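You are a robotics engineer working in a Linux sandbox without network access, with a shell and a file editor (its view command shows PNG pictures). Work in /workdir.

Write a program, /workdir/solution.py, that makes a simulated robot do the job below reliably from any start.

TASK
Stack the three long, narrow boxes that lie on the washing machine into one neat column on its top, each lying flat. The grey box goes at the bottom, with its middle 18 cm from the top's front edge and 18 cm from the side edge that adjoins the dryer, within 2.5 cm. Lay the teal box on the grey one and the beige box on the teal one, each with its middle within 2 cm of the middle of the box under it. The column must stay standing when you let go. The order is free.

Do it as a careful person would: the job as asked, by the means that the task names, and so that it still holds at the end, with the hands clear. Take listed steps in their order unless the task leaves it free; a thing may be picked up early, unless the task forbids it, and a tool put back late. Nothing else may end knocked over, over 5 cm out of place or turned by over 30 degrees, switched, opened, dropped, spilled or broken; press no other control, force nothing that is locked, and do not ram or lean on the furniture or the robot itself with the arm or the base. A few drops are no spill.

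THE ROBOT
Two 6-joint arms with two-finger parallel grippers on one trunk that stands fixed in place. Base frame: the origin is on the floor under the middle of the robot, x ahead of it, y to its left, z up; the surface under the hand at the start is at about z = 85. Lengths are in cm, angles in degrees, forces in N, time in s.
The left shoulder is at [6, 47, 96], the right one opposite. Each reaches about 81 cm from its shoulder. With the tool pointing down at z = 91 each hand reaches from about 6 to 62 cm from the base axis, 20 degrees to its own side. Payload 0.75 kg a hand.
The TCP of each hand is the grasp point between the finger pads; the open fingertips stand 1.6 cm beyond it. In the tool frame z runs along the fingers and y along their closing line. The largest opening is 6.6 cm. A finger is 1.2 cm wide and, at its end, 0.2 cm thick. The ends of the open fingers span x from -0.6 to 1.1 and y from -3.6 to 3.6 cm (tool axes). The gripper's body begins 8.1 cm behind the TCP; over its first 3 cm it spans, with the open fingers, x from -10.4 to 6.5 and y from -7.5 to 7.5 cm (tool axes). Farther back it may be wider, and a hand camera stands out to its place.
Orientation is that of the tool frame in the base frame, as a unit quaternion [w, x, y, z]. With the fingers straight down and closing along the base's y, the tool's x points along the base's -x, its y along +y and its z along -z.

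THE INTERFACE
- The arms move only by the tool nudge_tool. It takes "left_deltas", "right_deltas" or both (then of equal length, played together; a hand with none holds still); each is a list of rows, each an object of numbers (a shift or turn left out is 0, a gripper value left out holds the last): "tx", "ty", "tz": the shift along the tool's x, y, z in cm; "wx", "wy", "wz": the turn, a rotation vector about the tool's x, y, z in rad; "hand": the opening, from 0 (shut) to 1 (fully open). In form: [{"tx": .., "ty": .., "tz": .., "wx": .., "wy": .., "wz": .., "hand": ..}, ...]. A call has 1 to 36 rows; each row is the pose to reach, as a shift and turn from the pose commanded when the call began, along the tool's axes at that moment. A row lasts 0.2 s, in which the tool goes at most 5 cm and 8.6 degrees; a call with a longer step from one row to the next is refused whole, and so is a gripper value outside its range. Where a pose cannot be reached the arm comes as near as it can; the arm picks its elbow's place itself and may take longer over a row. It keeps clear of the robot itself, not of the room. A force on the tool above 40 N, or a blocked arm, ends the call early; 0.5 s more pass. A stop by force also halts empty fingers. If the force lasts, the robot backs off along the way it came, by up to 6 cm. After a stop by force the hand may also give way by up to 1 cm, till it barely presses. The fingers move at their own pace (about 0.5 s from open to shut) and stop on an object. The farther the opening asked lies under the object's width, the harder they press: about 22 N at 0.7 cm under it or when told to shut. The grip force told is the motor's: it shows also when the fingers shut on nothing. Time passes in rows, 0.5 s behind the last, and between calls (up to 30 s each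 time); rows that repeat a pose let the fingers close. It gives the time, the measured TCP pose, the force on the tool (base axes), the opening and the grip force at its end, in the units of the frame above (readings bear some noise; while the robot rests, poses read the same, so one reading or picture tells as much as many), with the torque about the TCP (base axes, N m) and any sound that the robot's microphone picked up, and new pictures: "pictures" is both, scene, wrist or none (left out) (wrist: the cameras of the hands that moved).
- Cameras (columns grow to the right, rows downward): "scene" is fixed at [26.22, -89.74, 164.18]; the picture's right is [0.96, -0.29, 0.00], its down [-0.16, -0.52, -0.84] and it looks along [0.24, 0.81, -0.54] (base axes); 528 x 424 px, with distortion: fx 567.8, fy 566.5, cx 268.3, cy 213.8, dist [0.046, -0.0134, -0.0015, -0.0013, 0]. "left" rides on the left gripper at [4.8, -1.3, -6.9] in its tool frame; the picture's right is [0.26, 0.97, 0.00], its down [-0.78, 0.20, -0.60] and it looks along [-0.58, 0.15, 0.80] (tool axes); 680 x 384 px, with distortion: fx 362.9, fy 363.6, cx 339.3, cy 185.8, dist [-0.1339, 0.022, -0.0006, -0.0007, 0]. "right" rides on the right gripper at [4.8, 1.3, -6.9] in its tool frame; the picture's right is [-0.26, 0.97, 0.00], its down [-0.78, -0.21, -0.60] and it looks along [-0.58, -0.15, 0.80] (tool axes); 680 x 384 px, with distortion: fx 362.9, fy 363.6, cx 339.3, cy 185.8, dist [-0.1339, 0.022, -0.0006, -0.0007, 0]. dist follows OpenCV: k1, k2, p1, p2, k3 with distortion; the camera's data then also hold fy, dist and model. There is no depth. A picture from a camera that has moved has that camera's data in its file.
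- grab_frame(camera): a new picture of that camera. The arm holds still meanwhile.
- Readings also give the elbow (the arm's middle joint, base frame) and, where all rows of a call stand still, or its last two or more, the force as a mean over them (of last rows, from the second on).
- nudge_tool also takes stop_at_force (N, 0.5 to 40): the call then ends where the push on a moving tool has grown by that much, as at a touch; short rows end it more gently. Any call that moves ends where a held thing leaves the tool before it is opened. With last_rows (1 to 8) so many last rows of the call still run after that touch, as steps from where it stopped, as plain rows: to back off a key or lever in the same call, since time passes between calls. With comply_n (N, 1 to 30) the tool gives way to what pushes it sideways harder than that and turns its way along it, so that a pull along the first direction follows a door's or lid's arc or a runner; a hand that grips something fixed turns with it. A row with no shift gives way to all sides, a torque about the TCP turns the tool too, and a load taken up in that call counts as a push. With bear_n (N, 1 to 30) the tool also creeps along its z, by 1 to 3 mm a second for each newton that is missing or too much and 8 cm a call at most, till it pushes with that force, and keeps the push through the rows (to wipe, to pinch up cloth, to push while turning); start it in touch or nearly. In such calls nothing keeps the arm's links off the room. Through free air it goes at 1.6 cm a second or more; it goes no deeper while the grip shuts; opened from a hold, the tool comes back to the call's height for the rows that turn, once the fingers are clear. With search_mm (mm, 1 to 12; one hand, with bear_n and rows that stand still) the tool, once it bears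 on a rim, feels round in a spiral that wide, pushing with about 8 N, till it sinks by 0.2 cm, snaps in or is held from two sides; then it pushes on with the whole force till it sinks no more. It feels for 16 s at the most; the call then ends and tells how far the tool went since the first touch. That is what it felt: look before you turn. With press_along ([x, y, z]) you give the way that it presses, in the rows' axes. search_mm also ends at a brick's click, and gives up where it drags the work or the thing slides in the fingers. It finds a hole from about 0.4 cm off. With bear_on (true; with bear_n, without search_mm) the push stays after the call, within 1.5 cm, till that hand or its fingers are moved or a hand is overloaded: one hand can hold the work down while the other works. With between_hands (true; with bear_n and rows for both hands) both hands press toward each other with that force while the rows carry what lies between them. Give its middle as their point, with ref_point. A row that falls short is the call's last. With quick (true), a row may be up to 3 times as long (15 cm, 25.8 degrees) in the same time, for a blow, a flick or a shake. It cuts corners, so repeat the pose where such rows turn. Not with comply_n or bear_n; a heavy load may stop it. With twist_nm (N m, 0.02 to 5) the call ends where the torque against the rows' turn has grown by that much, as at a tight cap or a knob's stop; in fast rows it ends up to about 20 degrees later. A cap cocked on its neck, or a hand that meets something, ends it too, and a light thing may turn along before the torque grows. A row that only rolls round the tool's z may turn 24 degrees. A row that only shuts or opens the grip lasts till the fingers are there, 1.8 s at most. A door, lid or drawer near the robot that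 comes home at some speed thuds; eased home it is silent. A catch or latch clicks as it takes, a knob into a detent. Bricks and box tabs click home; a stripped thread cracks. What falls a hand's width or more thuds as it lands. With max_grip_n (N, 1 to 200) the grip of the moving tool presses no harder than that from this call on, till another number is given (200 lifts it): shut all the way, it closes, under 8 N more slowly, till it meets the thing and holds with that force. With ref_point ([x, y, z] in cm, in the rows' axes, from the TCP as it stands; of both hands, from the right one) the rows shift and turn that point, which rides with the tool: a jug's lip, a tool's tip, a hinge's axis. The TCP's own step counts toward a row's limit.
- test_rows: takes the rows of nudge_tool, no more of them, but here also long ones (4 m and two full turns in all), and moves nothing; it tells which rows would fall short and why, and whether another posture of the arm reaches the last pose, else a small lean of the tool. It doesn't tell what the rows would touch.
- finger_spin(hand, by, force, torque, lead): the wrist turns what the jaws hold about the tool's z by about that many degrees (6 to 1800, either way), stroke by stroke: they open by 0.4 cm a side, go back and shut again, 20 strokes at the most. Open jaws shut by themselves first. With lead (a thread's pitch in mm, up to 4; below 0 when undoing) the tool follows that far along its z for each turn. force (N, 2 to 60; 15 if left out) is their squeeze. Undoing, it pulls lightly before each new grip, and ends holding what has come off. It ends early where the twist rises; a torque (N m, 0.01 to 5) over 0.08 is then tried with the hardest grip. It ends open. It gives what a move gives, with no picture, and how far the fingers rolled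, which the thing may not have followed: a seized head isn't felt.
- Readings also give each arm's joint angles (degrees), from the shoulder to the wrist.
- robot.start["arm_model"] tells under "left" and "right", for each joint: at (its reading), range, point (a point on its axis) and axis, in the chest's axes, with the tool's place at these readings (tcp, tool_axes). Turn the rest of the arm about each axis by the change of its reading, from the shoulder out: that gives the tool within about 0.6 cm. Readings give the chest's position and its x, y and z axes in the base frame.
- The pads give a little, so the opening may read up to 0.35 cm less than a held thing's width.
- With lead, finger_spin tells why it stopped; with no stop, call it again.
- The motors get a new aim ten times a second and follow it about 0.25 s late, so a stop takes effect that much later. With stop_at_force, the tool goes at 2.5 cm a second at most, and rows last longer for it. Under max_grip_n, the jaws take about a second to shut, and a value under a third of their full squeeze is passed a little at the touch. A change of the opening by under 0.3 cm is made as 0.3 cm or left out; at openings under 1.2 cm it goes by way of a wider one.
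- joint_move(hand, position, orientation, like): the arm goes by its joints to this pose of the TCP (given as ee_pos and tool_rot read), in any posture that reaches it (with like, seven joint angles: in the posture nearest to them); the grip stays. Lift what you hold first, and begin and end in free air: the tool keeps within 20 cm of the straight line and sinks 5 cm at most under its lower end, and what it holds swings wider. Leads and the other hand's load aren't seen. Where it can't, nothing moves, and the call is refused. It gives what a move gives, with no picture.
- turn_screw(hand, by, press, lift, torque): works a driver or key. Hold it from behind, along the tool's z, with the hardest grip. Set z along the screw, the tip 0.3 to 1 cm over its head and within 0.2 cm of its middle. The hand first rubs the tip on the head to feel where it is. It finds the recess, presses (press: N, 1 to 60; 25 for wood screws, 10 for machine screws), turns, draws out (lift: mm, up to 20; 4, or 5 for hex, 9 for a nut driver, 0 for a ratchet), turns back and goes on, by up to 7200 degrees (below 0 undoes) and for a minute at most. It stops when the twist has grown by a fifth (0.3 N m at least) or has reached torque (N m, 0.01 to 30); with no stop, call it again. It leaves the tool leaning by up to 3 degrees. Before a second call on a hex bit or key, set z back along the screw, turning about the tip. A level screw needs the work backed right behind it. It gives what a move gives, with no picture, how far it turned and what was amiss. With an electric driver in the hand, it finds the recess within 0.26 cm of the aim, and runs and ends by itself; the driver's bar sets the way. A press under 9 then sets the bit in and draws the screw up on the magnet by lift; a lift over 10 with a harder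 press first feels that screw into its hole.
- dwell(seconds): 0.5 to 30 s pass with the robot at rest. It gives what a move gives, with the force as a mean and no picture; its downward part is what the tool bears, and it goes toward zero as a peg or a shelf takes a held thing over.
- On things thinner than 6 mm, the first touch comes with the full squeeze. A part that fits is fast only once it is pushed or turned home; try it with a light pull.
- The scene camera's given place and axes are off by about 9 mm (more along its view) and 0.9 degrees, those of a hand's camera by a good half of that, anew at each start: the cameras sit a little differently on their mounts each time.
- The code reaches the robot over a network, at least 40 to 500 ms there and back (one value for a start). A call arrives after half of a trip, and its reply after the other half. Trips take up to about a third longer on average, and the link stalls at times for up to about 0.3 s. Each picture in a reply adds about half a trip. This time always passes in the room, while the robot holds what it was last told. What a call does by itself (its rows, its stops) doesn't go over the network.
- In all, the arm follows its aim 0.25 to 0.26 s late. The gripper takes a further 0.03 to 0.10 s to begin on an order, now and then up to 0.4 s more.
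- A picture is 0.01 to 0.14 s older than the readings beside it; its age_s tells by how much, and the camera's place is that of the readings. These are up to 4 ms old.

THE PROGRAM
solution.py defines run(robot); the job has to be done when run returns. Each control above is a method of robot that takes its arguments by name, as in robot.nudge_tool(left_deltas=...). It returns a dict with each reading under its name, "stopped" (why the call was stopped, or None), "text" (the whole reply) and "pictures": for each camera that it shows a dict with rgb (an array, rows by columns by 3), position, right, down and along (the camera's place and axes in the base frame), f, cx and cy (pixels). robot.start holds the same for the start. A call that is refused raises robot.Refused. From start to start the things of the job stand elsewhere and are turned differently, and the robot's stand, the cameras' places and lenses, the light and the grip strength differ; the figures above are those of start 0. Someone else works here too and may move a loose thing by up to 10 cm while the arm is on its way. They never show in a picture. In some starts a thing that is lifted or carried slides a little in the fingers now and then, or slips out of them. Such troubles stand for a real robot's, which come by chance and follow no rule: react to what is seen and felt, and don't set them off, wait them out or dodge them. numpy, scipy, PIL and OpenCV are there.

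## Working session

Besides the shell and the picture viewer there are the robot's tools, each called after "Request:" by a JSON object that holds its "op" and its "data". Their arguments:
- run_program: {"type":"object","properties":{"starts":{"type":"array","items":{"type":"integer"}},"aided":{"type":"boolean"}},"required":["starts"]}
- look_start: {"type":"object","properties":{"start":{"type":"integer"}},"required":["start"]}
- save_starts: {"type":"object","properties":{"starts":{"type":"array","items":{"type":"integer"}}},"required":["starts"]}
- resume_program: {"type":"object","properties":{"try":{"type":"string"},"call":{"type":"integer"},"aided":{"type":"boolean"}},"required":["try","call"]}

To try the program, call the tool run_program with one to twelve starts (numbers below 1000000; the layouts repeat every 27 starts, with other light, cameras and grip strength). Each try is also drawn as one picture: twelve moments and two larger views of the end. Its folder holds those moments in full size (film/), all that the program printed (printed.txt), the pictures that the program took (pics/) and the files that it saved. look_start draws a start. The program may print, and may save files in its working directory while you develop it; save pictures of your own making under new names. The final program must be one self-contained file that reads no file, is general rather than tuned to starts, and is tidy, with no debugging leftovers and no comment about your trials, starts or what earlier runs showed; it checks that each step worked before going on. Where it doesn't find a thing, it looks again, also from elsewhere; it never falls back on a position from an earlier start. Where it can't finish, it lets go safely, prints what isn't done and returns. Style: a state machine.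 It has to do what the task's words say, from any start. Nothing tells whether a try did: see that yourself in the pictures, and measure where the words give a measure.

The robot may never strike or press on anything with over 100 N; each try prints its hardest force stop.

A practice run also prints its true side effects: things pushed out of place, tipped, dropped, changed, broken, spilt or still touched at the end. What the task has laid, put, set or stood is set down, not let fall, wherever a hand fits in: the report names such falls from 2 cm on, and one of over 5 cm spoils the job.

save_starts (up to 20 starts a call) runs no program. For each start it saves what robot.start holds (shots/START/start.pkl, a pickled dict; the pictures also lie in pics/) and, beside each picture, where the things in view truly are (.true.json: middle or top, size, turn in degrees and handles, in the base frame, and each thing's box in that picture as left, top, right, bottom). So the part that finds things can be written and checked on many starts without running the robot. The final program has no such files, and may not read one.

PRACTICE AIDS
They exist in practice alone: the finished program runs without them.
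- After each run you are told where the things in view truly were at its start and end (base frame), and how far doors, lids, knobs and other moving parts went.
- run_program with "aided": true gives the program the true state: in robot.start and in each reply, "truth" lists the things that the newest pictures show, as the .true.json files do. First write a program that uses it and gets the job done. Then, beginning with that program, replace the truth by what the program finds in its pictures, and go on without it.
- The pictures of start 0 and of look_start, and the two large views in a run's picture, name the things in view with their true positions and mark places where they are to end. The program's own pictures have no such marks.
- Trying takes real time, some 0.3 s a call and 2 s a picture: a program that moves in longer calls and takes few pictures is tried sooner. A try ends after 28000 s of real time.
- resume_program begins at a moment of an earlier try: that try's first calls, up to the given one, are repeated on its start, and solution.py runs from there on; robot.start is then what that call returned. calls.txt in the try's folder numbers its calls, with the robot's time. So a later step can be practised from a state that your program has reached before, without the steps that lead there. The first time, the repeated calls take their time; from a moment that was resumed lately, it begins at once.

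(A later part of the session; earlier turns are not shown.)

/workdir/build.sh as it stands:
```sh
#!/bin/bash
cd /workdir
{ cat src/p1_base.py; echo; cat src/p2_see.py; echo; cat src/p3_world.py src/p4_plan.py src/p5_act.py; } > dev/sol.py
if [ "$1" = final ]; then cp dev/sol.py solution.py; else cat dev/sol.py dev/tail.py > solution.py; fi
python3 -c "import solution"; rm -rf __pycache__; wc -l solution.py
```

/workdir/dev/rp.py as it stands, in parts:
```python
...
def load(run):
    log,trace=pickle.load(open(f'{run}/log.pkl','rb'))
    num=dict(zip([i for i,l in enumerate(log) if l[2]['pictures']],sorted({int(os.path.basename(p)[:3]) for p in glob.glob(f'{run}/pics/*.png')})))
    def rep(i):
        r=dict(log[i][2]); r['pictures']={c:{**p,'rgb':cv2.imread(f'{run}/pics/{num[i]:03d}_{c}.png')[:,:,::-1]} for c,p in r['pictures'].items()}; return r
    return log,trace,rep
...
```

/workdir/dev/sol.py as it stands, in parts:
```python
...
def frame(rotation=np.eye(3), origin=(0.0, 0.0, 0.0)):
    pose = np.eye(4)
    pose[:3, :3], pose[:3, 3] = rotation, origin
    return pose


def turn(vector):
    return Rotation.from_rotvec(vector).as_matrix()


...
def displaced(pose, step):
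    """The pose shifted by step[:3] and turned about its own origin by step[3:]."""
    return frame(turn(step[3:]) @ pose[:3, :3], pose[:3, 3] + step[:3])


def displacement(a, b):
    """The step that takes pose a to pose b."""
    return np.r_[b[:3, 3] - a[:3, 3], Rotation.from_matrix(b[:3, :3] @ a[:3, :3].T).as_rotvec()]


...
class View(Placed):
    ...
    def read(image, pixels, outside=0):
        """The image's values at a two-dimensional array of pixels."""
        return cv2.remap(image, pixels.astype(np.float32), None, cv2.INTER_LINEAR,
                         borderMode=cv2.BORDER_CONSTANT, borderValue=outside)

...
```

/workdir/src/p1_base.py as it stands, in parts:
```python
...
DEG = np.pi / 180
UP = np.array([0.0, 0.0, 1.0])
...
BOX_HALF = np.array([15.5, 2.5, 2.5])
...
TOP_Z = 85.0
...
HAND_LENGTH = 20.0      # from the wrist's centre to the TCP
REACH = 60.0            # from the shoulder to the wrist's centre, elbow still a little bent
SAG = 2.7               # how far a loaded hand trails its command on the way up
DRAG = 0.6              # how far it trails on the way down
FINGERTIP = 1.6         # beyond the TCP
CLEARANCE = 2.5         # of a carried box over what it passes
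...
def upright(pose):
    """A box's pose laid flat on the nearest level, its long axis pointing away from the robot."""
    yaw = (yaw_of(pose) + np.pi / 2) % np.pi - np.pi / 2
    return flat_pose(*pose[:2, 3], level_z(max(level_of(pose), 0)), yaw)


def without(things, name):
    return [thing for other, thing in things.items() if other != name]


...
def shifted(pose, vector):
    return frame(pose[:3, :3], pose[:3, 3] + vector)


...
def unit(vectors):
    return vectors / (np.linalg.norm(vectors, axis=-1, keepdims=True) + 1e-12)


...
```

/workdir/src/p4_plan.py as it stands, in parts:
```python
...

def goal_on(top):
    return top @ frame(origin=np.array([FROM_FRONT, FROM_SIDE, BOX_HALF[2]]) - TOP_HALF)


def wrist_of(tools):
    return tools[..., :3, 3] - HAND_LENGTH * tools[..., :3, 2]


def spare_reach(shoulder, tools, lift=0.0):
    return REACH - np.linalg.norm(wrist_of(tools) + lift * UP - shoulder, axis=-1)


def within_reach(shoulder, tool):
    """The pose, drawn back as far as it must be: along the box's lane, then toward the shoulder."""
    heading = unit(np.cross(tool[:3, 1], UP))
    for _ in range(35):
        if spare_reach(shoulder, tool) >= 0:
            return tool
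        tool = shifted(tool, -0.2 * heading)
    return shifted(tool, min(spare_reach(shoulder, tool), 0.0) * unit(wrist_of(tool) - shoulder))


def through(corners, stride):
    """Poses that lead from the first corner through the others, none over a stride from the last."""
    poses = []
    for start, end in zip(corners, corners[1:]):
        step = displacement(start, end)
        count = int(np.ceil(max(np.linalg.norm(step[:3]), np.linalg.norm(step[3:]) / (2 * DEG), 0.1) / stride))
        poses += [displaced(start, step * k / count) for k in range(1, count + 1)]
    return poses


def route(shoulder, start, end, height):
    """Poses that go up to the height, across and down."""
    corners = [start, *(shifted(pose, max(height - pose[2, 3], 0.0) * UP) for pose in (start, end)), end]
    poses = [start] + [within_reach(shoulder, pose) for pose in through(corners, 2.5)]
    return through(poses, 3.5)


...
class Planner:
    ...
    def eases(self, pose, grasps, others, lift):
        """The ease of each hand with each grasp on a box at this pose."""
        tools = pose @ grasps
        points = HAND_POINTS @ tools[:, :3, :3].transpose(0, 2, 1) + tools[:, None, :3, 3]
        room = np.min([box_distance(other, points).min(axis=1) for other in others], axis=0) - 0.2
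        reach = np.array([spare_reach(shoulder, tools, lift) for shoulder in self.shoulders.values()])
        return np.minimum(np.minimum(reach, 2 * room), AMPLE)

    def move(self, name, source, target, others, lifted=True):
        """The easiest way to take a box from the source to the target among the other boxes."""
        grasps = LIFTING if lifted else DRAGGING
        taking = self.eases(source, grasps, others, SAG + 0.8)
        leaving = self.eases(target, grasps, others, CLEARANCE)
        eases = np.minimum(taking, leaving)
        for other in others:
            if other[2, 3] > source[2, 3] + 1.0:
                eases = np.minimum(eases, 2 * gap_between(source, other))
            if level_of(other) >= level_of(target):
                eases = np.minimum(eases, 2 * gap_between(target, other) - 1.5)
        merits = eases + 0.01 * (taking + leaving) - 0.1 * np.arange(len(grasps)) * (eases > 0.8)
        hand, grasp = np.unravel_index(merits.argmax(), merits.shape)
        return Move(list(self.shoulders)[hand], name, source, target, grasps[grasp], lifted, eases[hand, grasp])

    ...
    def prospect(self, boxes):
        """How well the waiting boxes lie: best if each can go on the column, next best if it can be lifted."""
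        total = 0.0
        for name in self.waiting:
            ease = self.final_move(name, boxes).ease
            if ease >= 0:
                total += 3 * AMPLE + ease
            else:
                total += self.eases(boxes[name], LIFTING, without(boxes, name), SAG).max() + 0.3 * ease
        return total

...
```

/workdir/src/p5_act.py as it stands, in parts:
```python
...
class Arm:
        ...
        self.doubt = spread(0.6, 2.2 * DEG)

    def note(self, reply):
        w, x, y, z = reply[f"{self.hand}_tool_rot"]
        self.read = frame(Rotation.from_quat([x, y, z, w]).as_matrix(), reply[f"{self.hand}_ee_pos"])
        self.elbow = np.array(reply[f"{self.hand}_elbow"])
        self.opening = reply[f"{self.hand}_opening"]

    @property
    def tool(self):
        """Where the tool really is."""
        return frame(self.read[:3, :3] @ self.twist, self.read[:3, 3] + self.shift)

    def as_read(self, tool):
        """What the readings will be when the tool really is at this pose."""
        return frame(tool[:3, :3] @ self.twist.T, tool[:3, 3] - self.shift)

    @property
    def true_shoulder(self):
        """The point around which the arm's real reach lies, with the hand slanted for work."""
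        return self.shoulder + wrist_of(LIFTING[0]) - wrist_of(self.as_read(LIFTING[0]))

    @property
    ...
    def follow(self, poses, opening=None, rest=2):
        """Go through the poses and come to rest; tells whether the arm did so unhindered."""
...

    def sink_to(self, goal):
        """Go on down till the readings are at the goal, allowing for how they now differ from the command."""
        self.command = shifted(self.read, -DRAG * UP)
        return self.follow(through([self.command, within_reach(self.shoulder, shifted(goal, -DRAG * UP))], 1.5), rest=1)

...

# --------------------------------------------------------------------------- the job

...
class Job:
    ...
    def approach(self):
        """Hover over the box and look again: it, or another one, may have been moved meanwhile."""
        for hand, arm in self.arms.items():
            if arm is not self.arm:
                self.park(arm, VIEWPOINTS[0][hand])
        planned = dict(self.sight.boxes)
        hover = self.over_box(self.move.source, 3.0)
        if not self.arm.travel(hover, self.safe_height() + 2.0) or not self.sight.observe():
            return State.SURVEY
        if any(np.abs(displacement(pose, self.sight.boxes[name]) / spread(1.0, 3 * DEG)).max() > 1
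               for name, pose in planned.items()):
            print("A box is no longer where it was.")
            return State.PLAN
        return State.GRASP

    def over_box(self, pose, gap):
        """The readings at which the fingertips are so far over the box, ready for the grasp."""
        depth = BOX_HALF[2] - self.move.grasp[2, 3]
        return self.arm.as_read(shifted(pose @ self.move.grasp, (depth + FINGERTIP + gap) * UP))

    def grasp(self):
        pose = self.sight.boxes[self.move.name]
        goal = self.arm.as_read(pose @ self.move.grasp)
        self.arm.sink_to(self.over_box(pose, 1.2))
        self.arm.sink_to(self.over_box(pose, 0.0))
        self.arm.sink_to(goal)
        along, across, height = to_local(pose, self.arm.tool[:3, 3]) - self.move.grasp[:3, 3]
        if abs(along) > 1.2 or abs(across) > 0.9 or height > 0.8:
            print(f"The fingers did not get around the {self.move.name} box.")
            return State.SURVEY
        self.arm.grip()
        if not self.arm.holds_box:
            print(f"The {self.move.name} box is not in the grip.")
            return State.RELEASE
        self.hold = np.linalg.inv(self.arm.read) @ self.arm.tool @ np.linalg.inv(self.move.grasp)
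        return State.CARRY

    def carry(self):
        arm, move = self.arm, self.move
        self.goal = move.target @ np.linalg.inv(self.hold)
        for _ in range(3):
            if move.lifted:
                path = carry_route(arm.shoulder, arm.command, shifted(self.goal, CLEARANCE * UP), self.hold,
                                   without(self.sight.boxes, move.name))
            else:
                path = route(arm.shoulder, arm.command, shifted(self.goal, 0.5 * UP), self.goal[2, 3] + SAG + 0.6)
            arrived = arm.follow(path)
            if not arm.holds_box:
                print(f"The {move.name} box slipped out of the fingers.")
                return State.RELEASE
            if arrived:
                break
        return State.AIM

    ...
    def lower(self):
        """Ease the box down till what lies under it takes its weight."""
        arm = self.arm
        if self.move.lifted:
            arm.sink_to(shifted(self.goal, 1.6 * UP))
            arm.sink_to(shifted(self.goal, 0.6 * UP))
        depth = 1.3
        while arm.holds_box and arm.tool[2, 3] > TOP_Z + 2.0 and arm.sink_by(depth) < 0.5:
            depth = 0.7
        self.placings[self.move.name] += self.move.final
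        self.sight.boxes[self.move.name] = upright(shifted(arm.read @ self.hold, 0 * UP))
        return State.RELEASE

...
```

```bash
cd /workdir && cat > dev/jl.py <<'EOF'
import sys, pickle, numpy as np
sys.path.insert(0, '/workdir/dev')
import sol as S
from scipy.spatial.transform import Rotation
np.set_printoptions(precision=1, suppress=True, linewidth=200, floatmode='fixed', sign=' ')
run = sys.argv[1]; hand = sys.argv[2]
log, trace = pickle.load(open(f'/workdir/runs/{run}/log.pkl', 'rb'))
def rd(rep, h):
    w, x, y, z = rep[f'{h}_tool_rot']; return S.frame(Rotation.from_quat([x, y, z, w]).as_matrix(), rep[f'{h}_ee_pos'])
M = log[0][2]['arm_model'][hand]
if len(sys.argv) > 3: print(M)
chest = np.array([0, 0, 96.])
def fk(q):
    T = np.eye(4)
    for a, p, ax, qq in zip(M['at'], M['point'], M['axis'], q):
        R = S.turn(np.array(ax) * (qq - a) * S.DEG); p = np.array(p) + chest
        T = T @ S.frame(R, p - R @ p)
    return T @ S.frame(np.array(M['tool_axes']).T, np.array(M['tcp']) + chest)
free = [0, 1, 3, 4, 5, 6]
def dq(q, target, base):
    q0 = np.array(q, float); q = q0.copy(); off = np.linalg.inv(fk(q0)) @ base
    for _ in range(8):
        P = fk(q) @ off; J = np.array([S.displacement(P, fk(q + 0.01 * np.eye(7)[k]) @ off) / 0.01 for k in free]).T
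        q[free] += np.linalg.solve(J, S.displacement(P, target))
    return q
cmd = rd(log[0][2], hand); last = None
for i, (name, kw, rep) in enumerate(log):
    if name == 'nudge_tool' and f'{hand}_deltas' in kw:
        rows = kw[f'{hand}_deltas']
        poses = [cmd] + [cmd @ S.displaced(np.eye(4), np.array([r[k] for k in ('tx', 'ty', 'tz', 'wx', 'wy', 'wz')])) for r in rows]
        cmd = poses[-1]; R = rd(rep, hand); q = np.array(rep[f'{hand}_joint angles'])
        qc = dq(q, cmd, R); qp = dq(qc, poses[max(0, len(poses) - 6)], cmd)
        print(f'{i:3d} n{len(rows):2d} op{rep[f"{hand}_opening"]:.1f} q', q[free], 'lag', (q - qc)[free], 'last', (qc - qp)[free], 'dz %.1f' % (R[2, 3] - cmd[2, 3]), (rep['stopped'] or '')[:7])
        if rep['stopped']: cmd = R
EOF
python3 dev/jl.py 008_start1 left 1;  python3 dev/jl.py 008_start1 right
```

```text
{'at': [-46.99, 2.68, 0.0, 83.49, -0.15, 95.98, -46.96], 'range': [[-175.0, 175.0], [-104.0, 70.0], [0.0, 0.0], [2.0, 178.0], [-175.0, 175.0], [-105.0, 126.0], [-175.0, 175.0]], 'point': [[6.0, 47.0, -4.8], [6.0, 47.0, 0.0], [6.0, 47.0, 0.0], [11.01, 52.38, 29.69], [24.63, 66.97, 31.02], [31.43, 74.26, 31.69], [31.14, 74.0, 21.22]], 'axis': [[0.0, 0.0, -1.0], [-0.7313, 0.6821, 0.0], [0.0, 0.0, 0.0], [-0.7313, 0.6821, 0.0], [-0.6806, -0.7296, -0.0668], [-0.7314, 0.682, 0.0025], [0.0274, 0.0257, 0.9993]], 'slides': [False, False, False, False, False, False, False], 'tcp': [30.89, 73.75, 11.73], 'tool_axes': [[-0.9996, -0.0012, 0.0267], [-0.0018, 0.9997, -0.0256], [-0.0266, -0.0257, -0.9993]]}
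  1 n29 op6.6 q [ 81.1 -21.0  88.1 -16.3  98.4  40.3] lag [ 1.5  0.3  1.2 -1.1  0.5  0.9] last [ 7.6  6.4 -5.4 -3.0 -1.2  3.8] dz -0.8 
  6 n22 op6.6 q [ 36.1  15.7  96.4 -24.0  46.6  46.6] lag [ 0.4 -0.1  0.1 -1.0  0.3  0.6] last [ -0.0   3.5   8.0  -3.3 -10.7   5.3] dz 0.1 
 10 n 3 op6.6 q [ 36.2  17.8  96.9 -24.5  44.2  47.9] lag [ 0.2  0.1 -0.1 -1.4  0.7  0.9] last [ 0.2  2.0  0.6  0.0 -2.7  1.0] dz 0.1 
 11 n 2 op6.6 q [ 36.2  18.5  98.3 -24.7  41.8  48.6] lag [ 0.2 -0.0  0.0 -1.3  0.6  0.8] last [ 0.1  0.8  1.3 -0.5 -2.3  0.9] dz 0.1 
 12 n 4 op6.6 q [ 36.2  21.8 100.6 -27.9  36.8  52.5] lag [ 0.0 -0.1  0.2 -1.2  0.2  0.7] last [ 0.1  3.2  2.2 -3.2 -4.8  3.9] dz 0.0 
 13 n 6 op4.9 q [ 36.3  22.0 100.7 -28.4  36.8  53.1] lag [ 0.2  0.1  0.3 -1.8  0.3  1.4] last [-0.0 -0.0 -0.0  0.0  0.0 -0.0] dz -0.1 
 14 n21 op4.9 q [ 57.5  45.5  53.5 -20.9  60.8  45.0] lag [ 0.1  0.4  1.1 -0.5 -0.2  0.1] last [ 0.1  0.9  9.3 -1.6 -9.7  3.8] dz -1.1 
 17 n 2 op4.9 q [ 57.5  46.4  53.6 -22.0  59.8  46.3] lag [ 0.2  0.6  0.7 -0.9  0.3  0.3] last [-0.0  0.6  0.5 -0.8 -1.6  1.1] dz -1.1 
 18 n 2 op4.9 q [ 57.4  46.5  55.2 -21.9  57.4  46.5] lag [ 0.1  0.6  0.9 -0.8 -0.1  0.1] last [-0.0  0.3  1.4  0.0 -1.9  0.4] dz -1.1 
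 19 n 4 op4.9 q [ 57.4  47.0  55.8 -22.2  55.9  47.1] lag [ 0.0  0.3  0.5 -0.6  0.1 -0.3] last [ 0.0  0.8  1.1 -0.4 -1.7  0.8] dz -0.5 
 20 n 1 op4.9 q [ 57.4  47.0  55.9 -22.3  55.9  47.1] lag [ 0.1  0.5  1.2 -1.0 -0.9  0.2] last [-0.0 -0.4 -0.5  0.2  0.8 -0.4] dz -1.1 
 21 n 4 op6.6 q [ 57.4  47.0  55.9 -22.3  55.9  47.1] lag [ 0.1  0.5  1.2 -1.1 -0.9  0.3] last [ 0.0  0.0 -0.0 -0.0  0.0  0.0] dz -1.1 
 22 n26 op6.6 q [ 80.2 -20.9  87.5 -15.8  97.9  39.3] lag [ 1.2  1.7  1.2 -1.0  0.1  0.5] last [ 5.3 -4.2 -1.4 -0.7  6.7  1.8] dz -1.4 
 48 n26 op6.6 q [ 44.7  41.4  58.7 -26.1  60.6  50.5] lag [ 0.4  2.8  0.6 -1.3  0.0  0.3] last [  0.1   0.5  12.9  -2.4 -12.2   6.0] dz -3.1 
 52 n 2 op6.6 q [ 44.7  39.6  62.4 -27.2  57.0  52.8] lag [ 0.1  3.5  0.1 -1.2  0.4  0.1] last [ 0.3 -2.5  4.3 -1.3 -4.0  2.5] dz -3.7 
 53 n 2 op6.6 q [ 45.0  39.5  64.1 -27.9  55.0  53.9] lag [ 0.1  3.4  0.2 -1.3  0.4  0.0] last [ 0.3 -0.1  1.6 -0.7 -1.9  1.3] dz -3.6 
 54 n 3 op6.6 q [ 45.1  39.4  66.2 -29.4  51.4  56.7] lag [ 0.0  1.6 -0.0 -1.3  0.4  0.1] last [ 0.1  1.8  2.3 -1.4 -3.6  2.5] dz -1.5 
 55 n28 op6.6 q [ 84.1 -22.3  87.0 -18.6  98.9  42.3] lag [ 1.2  2.2  1.1 -1.1  0.1  0.8] last [ 9.0 -2.7 -1.6 -1.2  6.1  3.5] dz -1.6 
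 59 n26 op6.6 q [ 44.7  37.3  58.8 -25.9  60.7  50.7] lag [ 0.4  2.4 -0.3 -1.3  0.5 -0.1] last [  0.2   0.5  12.3  -2.4 -11.7   5.8] dz -2.3 
 63 n 4 op6.6 q [ 44.8  37.4  63.3 -27.3  56.4  53.2] lag [ 0.1  0.9  0.3 -1.4  0.2  0.1] last [ 0.3  1.5  4.0 -1.3 -4.0  2.3] dz -1.0 
 64 n 3 op6.6 q [ 45.0  39.1  64.2 -27.9  54.9  54.3] lag [ 0.0  0.7  0.4 -1.6 -0.0  0.4] last [ 0.3  2.0  0.8 -0.4 -1.3  0.9] dz -0.7 
 65 n 4 op6.6 q [ 45.1  41.2  66.5 -29.3  51.7  56.6] lag [ 0.0  0.7  0.3 -1.7  0.2  0.5] last [ 0.1  2.0  2.3 -1.2 -3.5  2.1] dz -0.7 
 66 n 6 op4.9 q [ 45.2  41.3  66.7 -29.5  51.5  56.9] lag [ 0.2  0.9  0.5 -2.0  0.1  0.9] last [ 0.0  0.0 -0.0 -0.0  0.0  0.0] dz -1.0 
 67 n18 op4.9 q [ 58.8  41.1  44.0 -21.9  72.2  41.1] lag [ 0.3  2.2  0.9 -0.9 -0.0 -0.1] last [ 1.9 -0.5  6.1 -0.4 -5.4  1.6] dz -2.8 
 70 n 2 op4.9 q [ 58.8  40.3  48.6 -22.5  68.6  43.5] lag [ 0.5  3.7  1.0 -1.2 -0.1  0.4] last [-0.2 -2.3  4.4 -0.4 -3.4  2.0] dz -4.5 
 71 n 2 op4.9 q [ 58.7  39.6  49.6 -22.5  67.7  43.7] lag [ 0.7  4.6 -0.1 -1.2  0.9  0.2] last [-0.2 -1.6  1.9 -0.0 -1.8  0.3] dz -4.9 
 72 n 4 op4.9 q [ 58.7  38.4  52.4 -23.0  64.8  44.8] lag [ 0.6  3.3  0.6 -1.3  0.1  0.4] last [ 0.0  0.0  2.5 -0.4 -2.3  1.0] dz -3.8 
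 73 n 1 op4.9 q [ 58.7  38.4  52.2 -22.8  65.9  44.4] lag [ 0.6  3.3  1.3 -1.2  0.2  0.4] last [-0.0 -0.0 -1.2  0.2  1.1 -0.5] dz -4.3 
 74 n 4 op6.6 q [ 58.7  38.3  52.1 -22.9  65.9  44.4] lag [ 0.6  3.3  1.2 -1.3  0.3  0.4] last [ 0.0  0.0 -0.0  0.0  0.0 -0.0] dz -4.2 
 75 n24 op6.6 q [ 81.7 -22.8  85.7 -17.2  98.6  40.1] lag [ 0.9  2.3  0.3 -1.0 -0.1  0.2] last [ 6.4 -5.1  1.2 -0.9  5.6  2.7] dz -1.1 
  2 n16 op6.6 q [ 72.9 -24.0  90.5  -3.6 105.8  21.8] lag [ 0.2 -0.2  0.2 -0.4 -0.4  0.3] last [ 3.4 -7.2  4.6 -0.4  1.1 -5.9] dz 0.0 
 26 n26 op6.6 q [ 39.1  36.8  62.5 -24.8  57.2  47.9] lag [ 0.1 -0.4 -0.7  0.8  0.6 -0.4] last [  0.0   1.3  10.8  -2.6 -11.1   5.6] dz 0.7 
 30 n 3 op6.6 q [ 39.1  36.8  67.7 -27.8  52.3  48.9] lag [ 0.0 -0.2 -0.7  0.9  0.4 -0.6] last [ 0.0 -0.2  5.2 -3.1 -4.6  1.4] dz 0.5 
 31 n 2 op6.6 q [ 39.1  37.2  68.8 -28.4  51.0  49.9] lag [-0.0 -0.2 -0.8  0.9  0.5 -0.9] last [ 0.1  0.5  1.2 -0.7 -1.5  1.3] dz 0.6 
 32 n 3 op6.6 q [ 39.1  38.9  71.4 -30.1  47.2  52.8] lag [-0.1 -0.5 -0.6  1.1  0.4 -1.0] last [ 0.1  2.1  2.2 -1.8 -3.6  3.0] dz 0.7 
 33 n 6 op4.9 q [ 39.1  39.0  71.4 -30.4  47.1  53.1] lag [-0.0 -0.5 -0.4  0.8  0.2 -0.7] last [-0.0 -0.0  0.0  0.0  0.0 -0.0] dz 0.7 
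 34 n24 op4.9 q [ 59.7  50.9  36.8 -33.2  87.5  73.9] lag [ 0.2  1.2 -0.6  0.3  0.5 -0.2] last [-2.5 -0.5 10.3  0.4 -9.5  3.4] dz -1.0 
 37 n 2 op4.9 q [ 58.8  50.8  37.3 -31.9  87.2  73.1] lag [ 0.2  2.4 -0.3  0.1  0.4 -0.3] last [-0.9 -1.3  0.2  1.3 -0.2 -0.6] dz -2.4 
 38 n 2 op4.9 q [ 58.8  50.0  38.3 -31.9  86.1  73.8] lag [ 0.1  3.0 -1.2  0.3  1.0 -0.9] last [ 0.0 -1.4  1.9  0.0 -1.6  1.2] dz -2.4 stopped
 39 n 4 op4.9 q [ 58.8  50.0  40.2 -31.9  84.5  74.7] lag [ 0.0  0.0 -0.8  0.1  0.5 -0.3] last [ 0.0 -0.0  2.5 -0.1 -2.1  1.3] dz 0.4 
 40 n 3 op4.9 q [ 58.8  50.0  40.6 -32.2  83.8  75.3] lag [ 0.1 -0.0 -1.5 -0.2  0.9 -0.3] last [ 0.0  0.1  1.2 -0.1 -1.1  0.7] dz 0.9 
 41 n 3 op4.9 q [ 59.0  49.6  41.8 -32.7  82.8  76.1] lag [ 0.2 -0.4 -1.6 -0.6  1.0 -0.4] last [ 0.0  0.1  1.1 -0.1 -1.0  0.7] dz 1.4 
 42 n 1 op4.9 q [ 59.0  49.6  41.7 -32.7  82.9  76.0] lag [ 0.2 -0.3 -0.4 -0.7 -0.1  0.4] last [-0.0 -0.1 -1.3  0.1  1.2 -0.8] dz 0.6 
 43 n 4 op6.6 q [ 58.9  49.6  41.6 -32.7  82.8  76.2] lag [ 0.2 -0.5 -0.2 -0.6 -0.3  0.5] last [ 0.0  0.0 -0.0  0.0  0.0 -0.0] dz 0.7 
 44 n27 op6.6 q [ 73.7 -24.0  90.9  -4.1 105.6  22.6] lag [ 1.2 -0.1  0.4 -1.0 -0.5  1.2] last [ 3.4 -4.9  0.3  3.2  5.8 -3.4] dz -0.1 
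```

```bash
cd /workdir && grep -rh "out of reach" runs/00[3-7]*/printed.txt runs/00[1-7]*/calls.txt 2>/dev/null | head -3 | cut -c1-600; python3 - <<'EOF'
import re
p='/workdir/src/p1_base.py'; s=open(p).read()
s=s.replace('''REACH = 60.0            # from the shoulder to the wrist's centre, elbow still a little bent
SAG = 2.7               # how far a loaded hand trails its command on the way up
DRAG = 0.6              # how far it trails on the way down
''','''ARM_LENGTH = 60.6       # from the shoulder to the wrist's centre
REACH = 60.0            # the same with the elbow still a little bent
SAG = 4.0               # how far a loaded hand may trail its command on the way up
DRAG = 0.7              # how far it may trail on the way down
''')
open(p,'w').write(s)

p='/workdir/src/p4_plan.py'; s=open(p).read()
a=s.index('def within_reach'); b=s.index('def through')
s=s[:a]+'''def within_reach(shoulder, tool):
    return shifted(tool, min(spare_reach(shoulder, tool), 0.0) * unit(wrist_of(tool) - shoulder))


def lean_of(shoulder, tool):
    """How far the upper arm leans forward to hold the tool at this pose."""
    way = wrist_of(tool) - shoulder
    return np.arccos(unit(way)[2]) - np.arccos(min(np.linalg.norm(way) / ARM_LENGTH, 1.0))


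def raised(shoulder, tool, height):
    """The pose so much higher, and drawn back along the box till the shoulder joint does the lifting.

    That joint sticks when it turns round, so it must come from above all the way down.
    """
    back = unit(np.cross(UP, tool[:3, 1]))
    span = max(height, 3.0)
    for slant in np.arange(0.0, 0.75, 0.05):
        way = UP + slant * back
        if lean_of(shoulder, tool) - lean_of(shoulder, shifted(tool, span * way)) > 0.8 * DEG * span:
            break
    return shifted(tool, height * way)


'''+s[b:]
s=s.replace('''    corners = [start, *(shifted(pose, max(height - pose[2, 3], 0.0) * UP) for pose in (start, end)), end]''','''    corners = [start, *(raised(shoulder, pose, max(height - pose[2, 3], 0.0)) for pose in (start, end)), end]''')
s=s.replace("taking = self.eases(source, grasps, others, SAG + 0.8)","taking = self.eases(source, grasps, others, CLEARANCE + 1.0)")
s=s.replace("without(boxes, name), SAG).max()","without(boxes, name), CLEARANCE).max()")
open(p,'w').write(s)

p='/workdir/src/p5_act.py'; s=open(p).read()
a=s.index('    def sink_to'); b=s.index('# --------------------------------------------------------------------------- the job')
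s=s[:a]+'''    def steer(self, goal, height):
        """Bring the readings to so far over the goal, allowing for how they now differ from the command."""
        lacking = displacement(self.read, raised(self.shoulder, goal, height))
        end = within_reach(self.shoulder, displaced(self.command, lacking))
        self.follow(through([self.command, end], 1.2), rest=1)

    def rise(self, height, opening=None, rest=1):
        end = within_reach(self.shoulder, raised(self.shoulder, self.command, height))
        self.follow(through([self.command, end], 0.6), opening, rest)

    def grip(self):
        self.follow([self.command], opening=0.0, rest=5)

    def let_go(self):
        self.follow([self.command], opening=1.0, rest=3)


'''+s[b:]
s=s.replace('''    @property
    def holds_box(self):''','''    @property
    def trail(self):
        """How far the hand stays above its command."""
        return self.read[2, 3] - self.command[2, 3]

    @property
    def holds_box(self):''')
a=s.index('    def over_box'); b=s.index('        along, across, height')
s=s[:a]+'''    def grasp(self):
        arm, pose = self.arm, self.sight.boxes[self.move.name]
        goal = arm.as_read(pose @ self.move.grasp)
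        depth = finger_depth(self.move.grasp)
        for height in (depth + 1.2, depth + 0.1, depth - 1.3, 0.0, 0.0, 0.0):
            if arm.trail > DRAG + 0.7 or arm.read[2, 3] < goal[2, 3] + 0.4:
                break
            arm.steer(goal, height)
'''+s[b:]
s=s.replace('''        hover = self.over_box(self.move.source, 3.0)
''','''        goal = self.arm.as_read(self.move.source @ self.move.grasp)
        hover = raised(self.arm.shoulder, goal, finger_depth(self.move.grasp) + 3.0)
''')
s=s.replace("shifted(self.goal, CLEARANCE * UP), self.hold,","raised(arm.shoulder, self.goal, CLEARANCE), self.hold,")
s=s.replace("self.goal[2, 3] + SAG + 0.6)","self.goal[2, 3] + SAG)")
a=s.index('        if self.move.lifted:\n            arm.sink_to'); b=s.index('        self.placings[self.move.name] +=')
s=s[:a]+'''        for height in (1.5, 0.5) if self.move.lifted else ():
            arm.steer(self.goal, height)
        free = min(arm.trail, DRAG)
        while arm.holds_box and arm.trail < free + 0.6 and arm.tool[2, 3] > TOP_Z + 2.0:
            arm.rise(-0.7)
            if arm.read[2, 3] > self.goal[2, 3] + 0.4:
                free = min(arm.trail, DRAG)
        arm.rise(np.clip(arm.trail - free, 0.0, 1.5), rest=0)
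'''+s[b:]
s=s.replace("upright(shifted(arm.read @ self.hold, 0 * UP))","upright(arm.read @ self.hold)")
open(p,'w').write(s)

p='/workdir/src/p4_plan.py'; s=open(p).read()
s=s.replace('''def goal_on(top):''','''def finger_depth(grasp):
    """How far the fingertips reach down beside the box."""
    return BOX_HALF[2] - grasp[2, 3] + FINGERTIP


def goal_on(top):''')
open(p,'w').write(s)
EOF
./build.sh
```

```text
1145 solution.py
```

Request:
{"op": "run_program", "data": {"starts": [1,2,3,4], "aided": true}}

```text
start 1: the program ran to its end; ended at 178 s after 104 calls; force stops 0; side effects: none; picture: runs/009_start1/film.png
truly, at the start (base frame, cm): foil box middle [49.3, 22.2, 87.5], turned 0.0 degrees; washing machine top top [54.5, 10.0, 85.0], turned -90.0 degrees; cling wrap box middle [56.9, -14.8, 87.5], turned 0.0 degrees; baking paper box middle [55.1, 9.7, 87.5], turned 0.0 degrees; washing machine power button middle [26.4, -5.0, 76.0], slid to -0.0 (shut 0.0, open 0.2); washing machine start button middle [26.4, -15.5, 76.0], slid to -0.0 (shut 0.0, open 0.2); washing machine program dial middle [25.6, 10.5, 77.6], turned to 0.0 degrees (shut 0.0, open 315.0); tumble dryer water tank middle [31.8, -34.2, 76.8], slid to 0.0 (shut 0.0, open 20.0); linen towel middle [0.2, 100.0, 88.0], its own corners [[-20.7, 115.7, 88.0], [-21.1, 87.5, 88.0], [19.4, 85.7, 88.3], [19.9, 113.9, 88.0]], 100% lying open
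truly, at the end (base frame, cm): foil box middle [45.2, -1.8, 87.5], turned -15.0 degrees; washing machine top top [54.5, 10.0, 85.0], turned -90.0 degrees; cling wrap box middle [45.4, -1.5, 92.5], turned -15.0 degrees; baking paper box middle [45.6, -1.6, 97.5], turned -14.0 degrees; washing machine program dial middle [25.6, 10.5, 77.6], turned to 0.0 degrees (shut 0.0, open 315.0)
truly, parts that move: washing machine power button slides from 0 (shut) to 2 (open) mm: -0 at the start, -0 to -0 on the way, -0 at the end; washing machine start button slides from 0 (shut) to 2 (open) mm: -0 at the start, -0 to -0 on the way, -0 at the end; washing machine program dial turns from 0 (shut) to 315 (open) degrees: 0 at the start, 0 to 0 on the way, 0 at the end; tumble dryer water tank slides from 0 (shut) to 200 (open) mm: 0 at the start, 0 to 0 on the way, 0 at the end; washing machine soap drawer slides from 0 (shut) to 200 (open) mm: 0 at the start, 0 to 0 on the way, 0 at the end; washing machine water valve turns from 0 (shut) to 90 (open) degrees: 90 at the start, 90 to 90 on the way, 90 at the end; clothespin box lid turns from 0 (shut) to 100 (open) degrees: -0 at the start, -0 to -0 on the way, -0 at the end
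5 left grey -> (45.1,-1.7,L0,-16) p29 o-0.0 e3.0
28 right teal -> (45.6,-1.5,L1,-15) p33 o-0.0 e0.6
36 right teal -> (45.6,-1.5,L1,-15) p33 o0.8 e1.0
44 right teal -> (45.6,-1.5,L1,-15) p33 o0.8 e1.0
52 right teal -> (45.6,-1.5,L1,-15) p33 o0.8 e1.0
60 right teal -> (45.6,-1.5,L1,-15) p33 o0.8 e1.0
82 left beige -> (45.9,-1.2,L2,-14) p33 o0.8 e1.5
Done: grey 0.6 cm, teal 0.4 cm, beige 0.3 cm off.

start 2: the program ran to its end; ended at 150 s after 94 calls; force stops 0; side effects: none; picture: runs/009_start2/film.png
truly, at the start (base frame, cm): foil box middle [55.6, 33.7, 87.5], turned 0.0 degrees; washing machine top top [54.5, 20.0, 85.0], turned -90.0 degrees; cling wrap box middle [51.5, -5.3, 87.5], turned 0.0 degrees; baking paper box middle [60.4, 22.0, 87.5], turned 0.0 degrees; washing machine start button middle [26.4, -5.5, 76.0], slid to -0.0 (shut 0.0, open 0.2); washing machine power button middle [26.4, 5.0, 76.0], slid to -0.0 (shut 0.0, open 0.2); tumble dryer water tank middle [31.8, -24.2, 76.8], slid to 0.0 (shut 0.0, open 20.0); washing machine soap drawer middle [34.7, 38.5, 77.0], slid to 0.0 (shut 0.0, open 20.0)
truly, at the end (base frame, cm): foil box middle [44.9, 7.5, 87.5], turned 0.0 degrees; washing machine top top [54.5, 20.0, 85.0], turned -90.0 degrees; cling wrap box middle [44.9, 7.2, 92.5], turned 0.0 degrees; baking paper box middle [45.1, 7.0, 97.5], turned -1.0 degrees; washing machine program dial middle [25.6, 20.5, 77.6], turned to 0.0 degrees (shut 0.0, open 315.0)
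truly, parts that move: washing machine start button slides from 0 (shut) to 2 (open) mm: -0 at the start, -0 to -0 on the way, -0 at the end; washing machine power button slides from 0 (shut) to 2 (open) mm: -0 at the start, -0 to -0 on the way, -0 at the end; tumble dryer water tank slides from 0 (shut) to 200 (open) mm: 0 at the start, 0 to 0 on the way, 0 at the end; washing machine soap drawer slides from 0 (shut) to 200 (open) mm: 0 at the start, 0 to 0 on the way, 0 at the end; washing machine program dial turns from 0 (shut) to 315 (open) degrees: 0 at the start, 0 to 0 on the way, 0 at the end; washing machine water valve turns from 0 (shut) to 90 (open) degrees: 90 at the start, 90 to 90 on the way, 90 at the end; clothespin box lid turns from 0 (shut) to 100 (open) degrees: -0 at the start, -0 to -0 on the way, -0 at the end; tumble dryer program dial turns from 0 (shut) to 315 (open) degrees: 0 at the start, 0 to 0 on the way, 0 at the end
5 right teal -> (41.1,-3.2,L0,0) p33 o0.8 e3.0
27 left grey -> (45.1,7.8,L0,0) p25 o-0.0 e3.0
50 left teal -> (45.2,7.5,L1,0) p33 o0.8 e2.9
72 left beige -> (45.3,7.1,L2,-0) p29 o-0.0 e3.0
Done: grey 0.5 cm, teal 0.2 cm, beige 0.4 cm off.

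start 3: the program ran to its end; ended at 151 s after 94 calls; force stops 0; side effects: none; picture: runs/009_start3/film.png
truly, at the start (base frame, cm): foil box middle [55.5, 33.9, 87.5], turned 0.0 degrees; washing machine top top [54.5, 20.0, 85.0], turned -90.0 degrees; cling wrap box middle [60.3, -4.8, 87.5], turned 0.0 degrees; baking paper box middle [54.3, 19.0, 87.5], turned 0.0 degrees; washing machine start button middle [26.4, -5.5, 76.0], slid to -0.0 (shut 0.0, open 0.2); washing machine power button middle [26.4, 5.0, 76.0], slid to -0.0 (shut 0.0, open 0.2); washing machine program dial middle [25.6, 20.5, 77.6], turned to 0.0 degrees (shut 0.0, open 315.0); tumble dryer water tank middle [31.8, -24.2, 76.8], slid to 0.0 (shut 0.0, open 20.0); washing machine soap drawer middle [34.7, 38.5, 77.0], slid to 0.0 (shut 0.0, open 20.0)
truly, at the end (base frame, cm): foil box middle [45.2, 7.8, 87.5], turned 0.0 degrees; washing machine top top [54.5, 20.0, 85.0], turned -90.0 degrees; cling wrap box middle [45.2, 7.8, 92.5], turned 0.0 degrees; baking paper box middle [45.7, 7.9, 97.5], turned 0.0 degrees; washing machine program dial middle [25.6, 20.5, 77.6], turned to 0.0 degrees (shut 0.0, open 315.0)
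truly, parts that move: washing machine start button slides from 0 (shut) to 2 (open) mm: -0 at the start, -0 to -0 on the way, -0 at the end; washing machine power button slides from 0 (shut) to 2 (open) mm: -0 at the start, -0 to -0 on the way, -0 at the end; washing machine program dial turns from 0 (shut) to 315 (open) degrees: 0 at the start, 0 to 0 on the way, 0 at the end; tumble dryer water tank slides from 0 (shut) to 200 (open) mm: 0 at the start, 0 to 0 on the way, 0 at the end; washing machine soap drawer slides from 0 (shut) to 200 (open) mm: 0 at the start, 0 to 0 on the way, 0 at the end; washing machine water valve turns from 0 (shut) to 90 (open) degrees: 90 at the start, 90 to 90 on the way, 90 at the end; clothespin box lid turns from 0 (shut) to 100 (open) degrees: -0 at the start, -0 to -0 on the way, -0 at the end; tumble dryer program dial turns from 0 (shut) to 315 (open) degrees: 0 at the start, 0 to 0 on the way, 0 at the end
5 right teal drag-> (38.6,-4.4,L0,0) p35 o10.5 e3.0
24 left grey -> (44.8,8.5,L0,0) p25 o-0.0 e3.0
48 left teal -> (45.4,8.4,L1,1) p33 o0.8 e2.3
71 left beige -> (45.5,8.5,L2,0) p25 o-0.0 e1.9
Done: grey 0.6 cm, teal 0.2 cm, beige 0.5 cm off.

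start 4: the program ran to its end; ended at 198 s after 133 calls; force stops 0; side effects: none; picture: runs/009_start4/film.png
truly, at the start (base frame, cm): foil box middle [57.9, 33.5, 87.5], turned 0.0 degrees; washing machine top top [54.5, 20.0, 85.0], turned -90.0 degrees; cling wrap box middle [51.2, -6.9, 87.5], turned 0.0 degrees; baking paper box middle [50.3, 18.7, 87.5], turned 0.0 degrees; washing machine start button middle [26.4, -5.5, 76.0], slid to -0.0 (shut 0.0, open 0.2); tumble dryer water tank middle [31.8, -24.2, 76.8], slid to 0.0 (shut 0.0, open 20.0); washing machine program dial middle [25.6, 20.5, 77.6], turned to 0.0 degrees (shut 0.0, open 315.0); linen towel middle [0.2, 110.0, 88.0], its own corners [[-20.7, 125.7, 88.0], [-21.1, 97.5, 88.0], [19.4, 95.7, 88.3], [19.9, 123.9, 88.0]], 100% lying open
truly, at the end (base frame, cm): foil box middle [45.4, 7.9, 87.5], turned -1.0 degrees; washing machine top top [54.5, 20.0, 85.0], turned -90.0 degrees; cling wrap box middle [46.0, 7.4, 92.5], turned -1.0 degrees; baking paper box middle [46.4, 7.1, 97.5], turned 0.0 degrees; washing machine program dial middle [25.6, 20.5, 77.6], turned to 0.0 degrees (shut 0.0, open 315.0)
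truly, parts that move: washing machine start button slides from 0 (shut) to 2 (open) mm: -0 at the start, -0 to -0 on the way, -0 at the end; tumble dryer water tank slides from 0 (shut) to 200 (open) mm: 0 at the start, 0 to 0 on the way, 0 at the end; washing machine program dial turns from 0 (shut) to 315 (open) degrees: 0 at the start, 0 to 0 on the way, 0 at the end; washing machine water valve turns from 0 (shut) to 90 (open) degrees: 90 at the start, 90 to 90 on the way, 90 at the end; washing machine power button slides from 0 (shut) to 2 (open) mm: -0 at the start, -0 to -0 on the way, -0 at the end; clothespin box lid turns from 0 (shut) to 100 (open) degrees: -0 at the start, -0 to -0 on the way, -0 at the end; washing machine soap drawer slides from 0 (shut) to 200 (open) mm: 0 at the start, 0 to 0 on the way, 0 at the end; tumble dryer program dial turns from 0 (shut) to 315 (open) degrees: 0 at the start, 0 to 0 on the way, 0 at the end
5 right teal -> (36.9,-3.1,L0,-0) p25 o-0.0 e3.0
27 left grey -> (44.9,7.9,L0,-0) p25 o-0.0 e3.0
35 left grey -> (44.9,7.9,L0,-0) p25 o-0.0 e3.0
43 left grey -> (44.9,7.9,L0,-0) p25 o-0.0 e3.0
66 left beige -> (45.0,20.9,L0,-0) p25 o-0.0 e3.0
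88 left teal -> (45.5,7.9,L1,-1) p29 o-0.0 e3.0
111 left beige -> (46.2,7.4,L2,-1) p29 o-0.0 e3.0
Done: grey 0.7 cm, teal 0.8 cm, beige 0.5 cm off.
```

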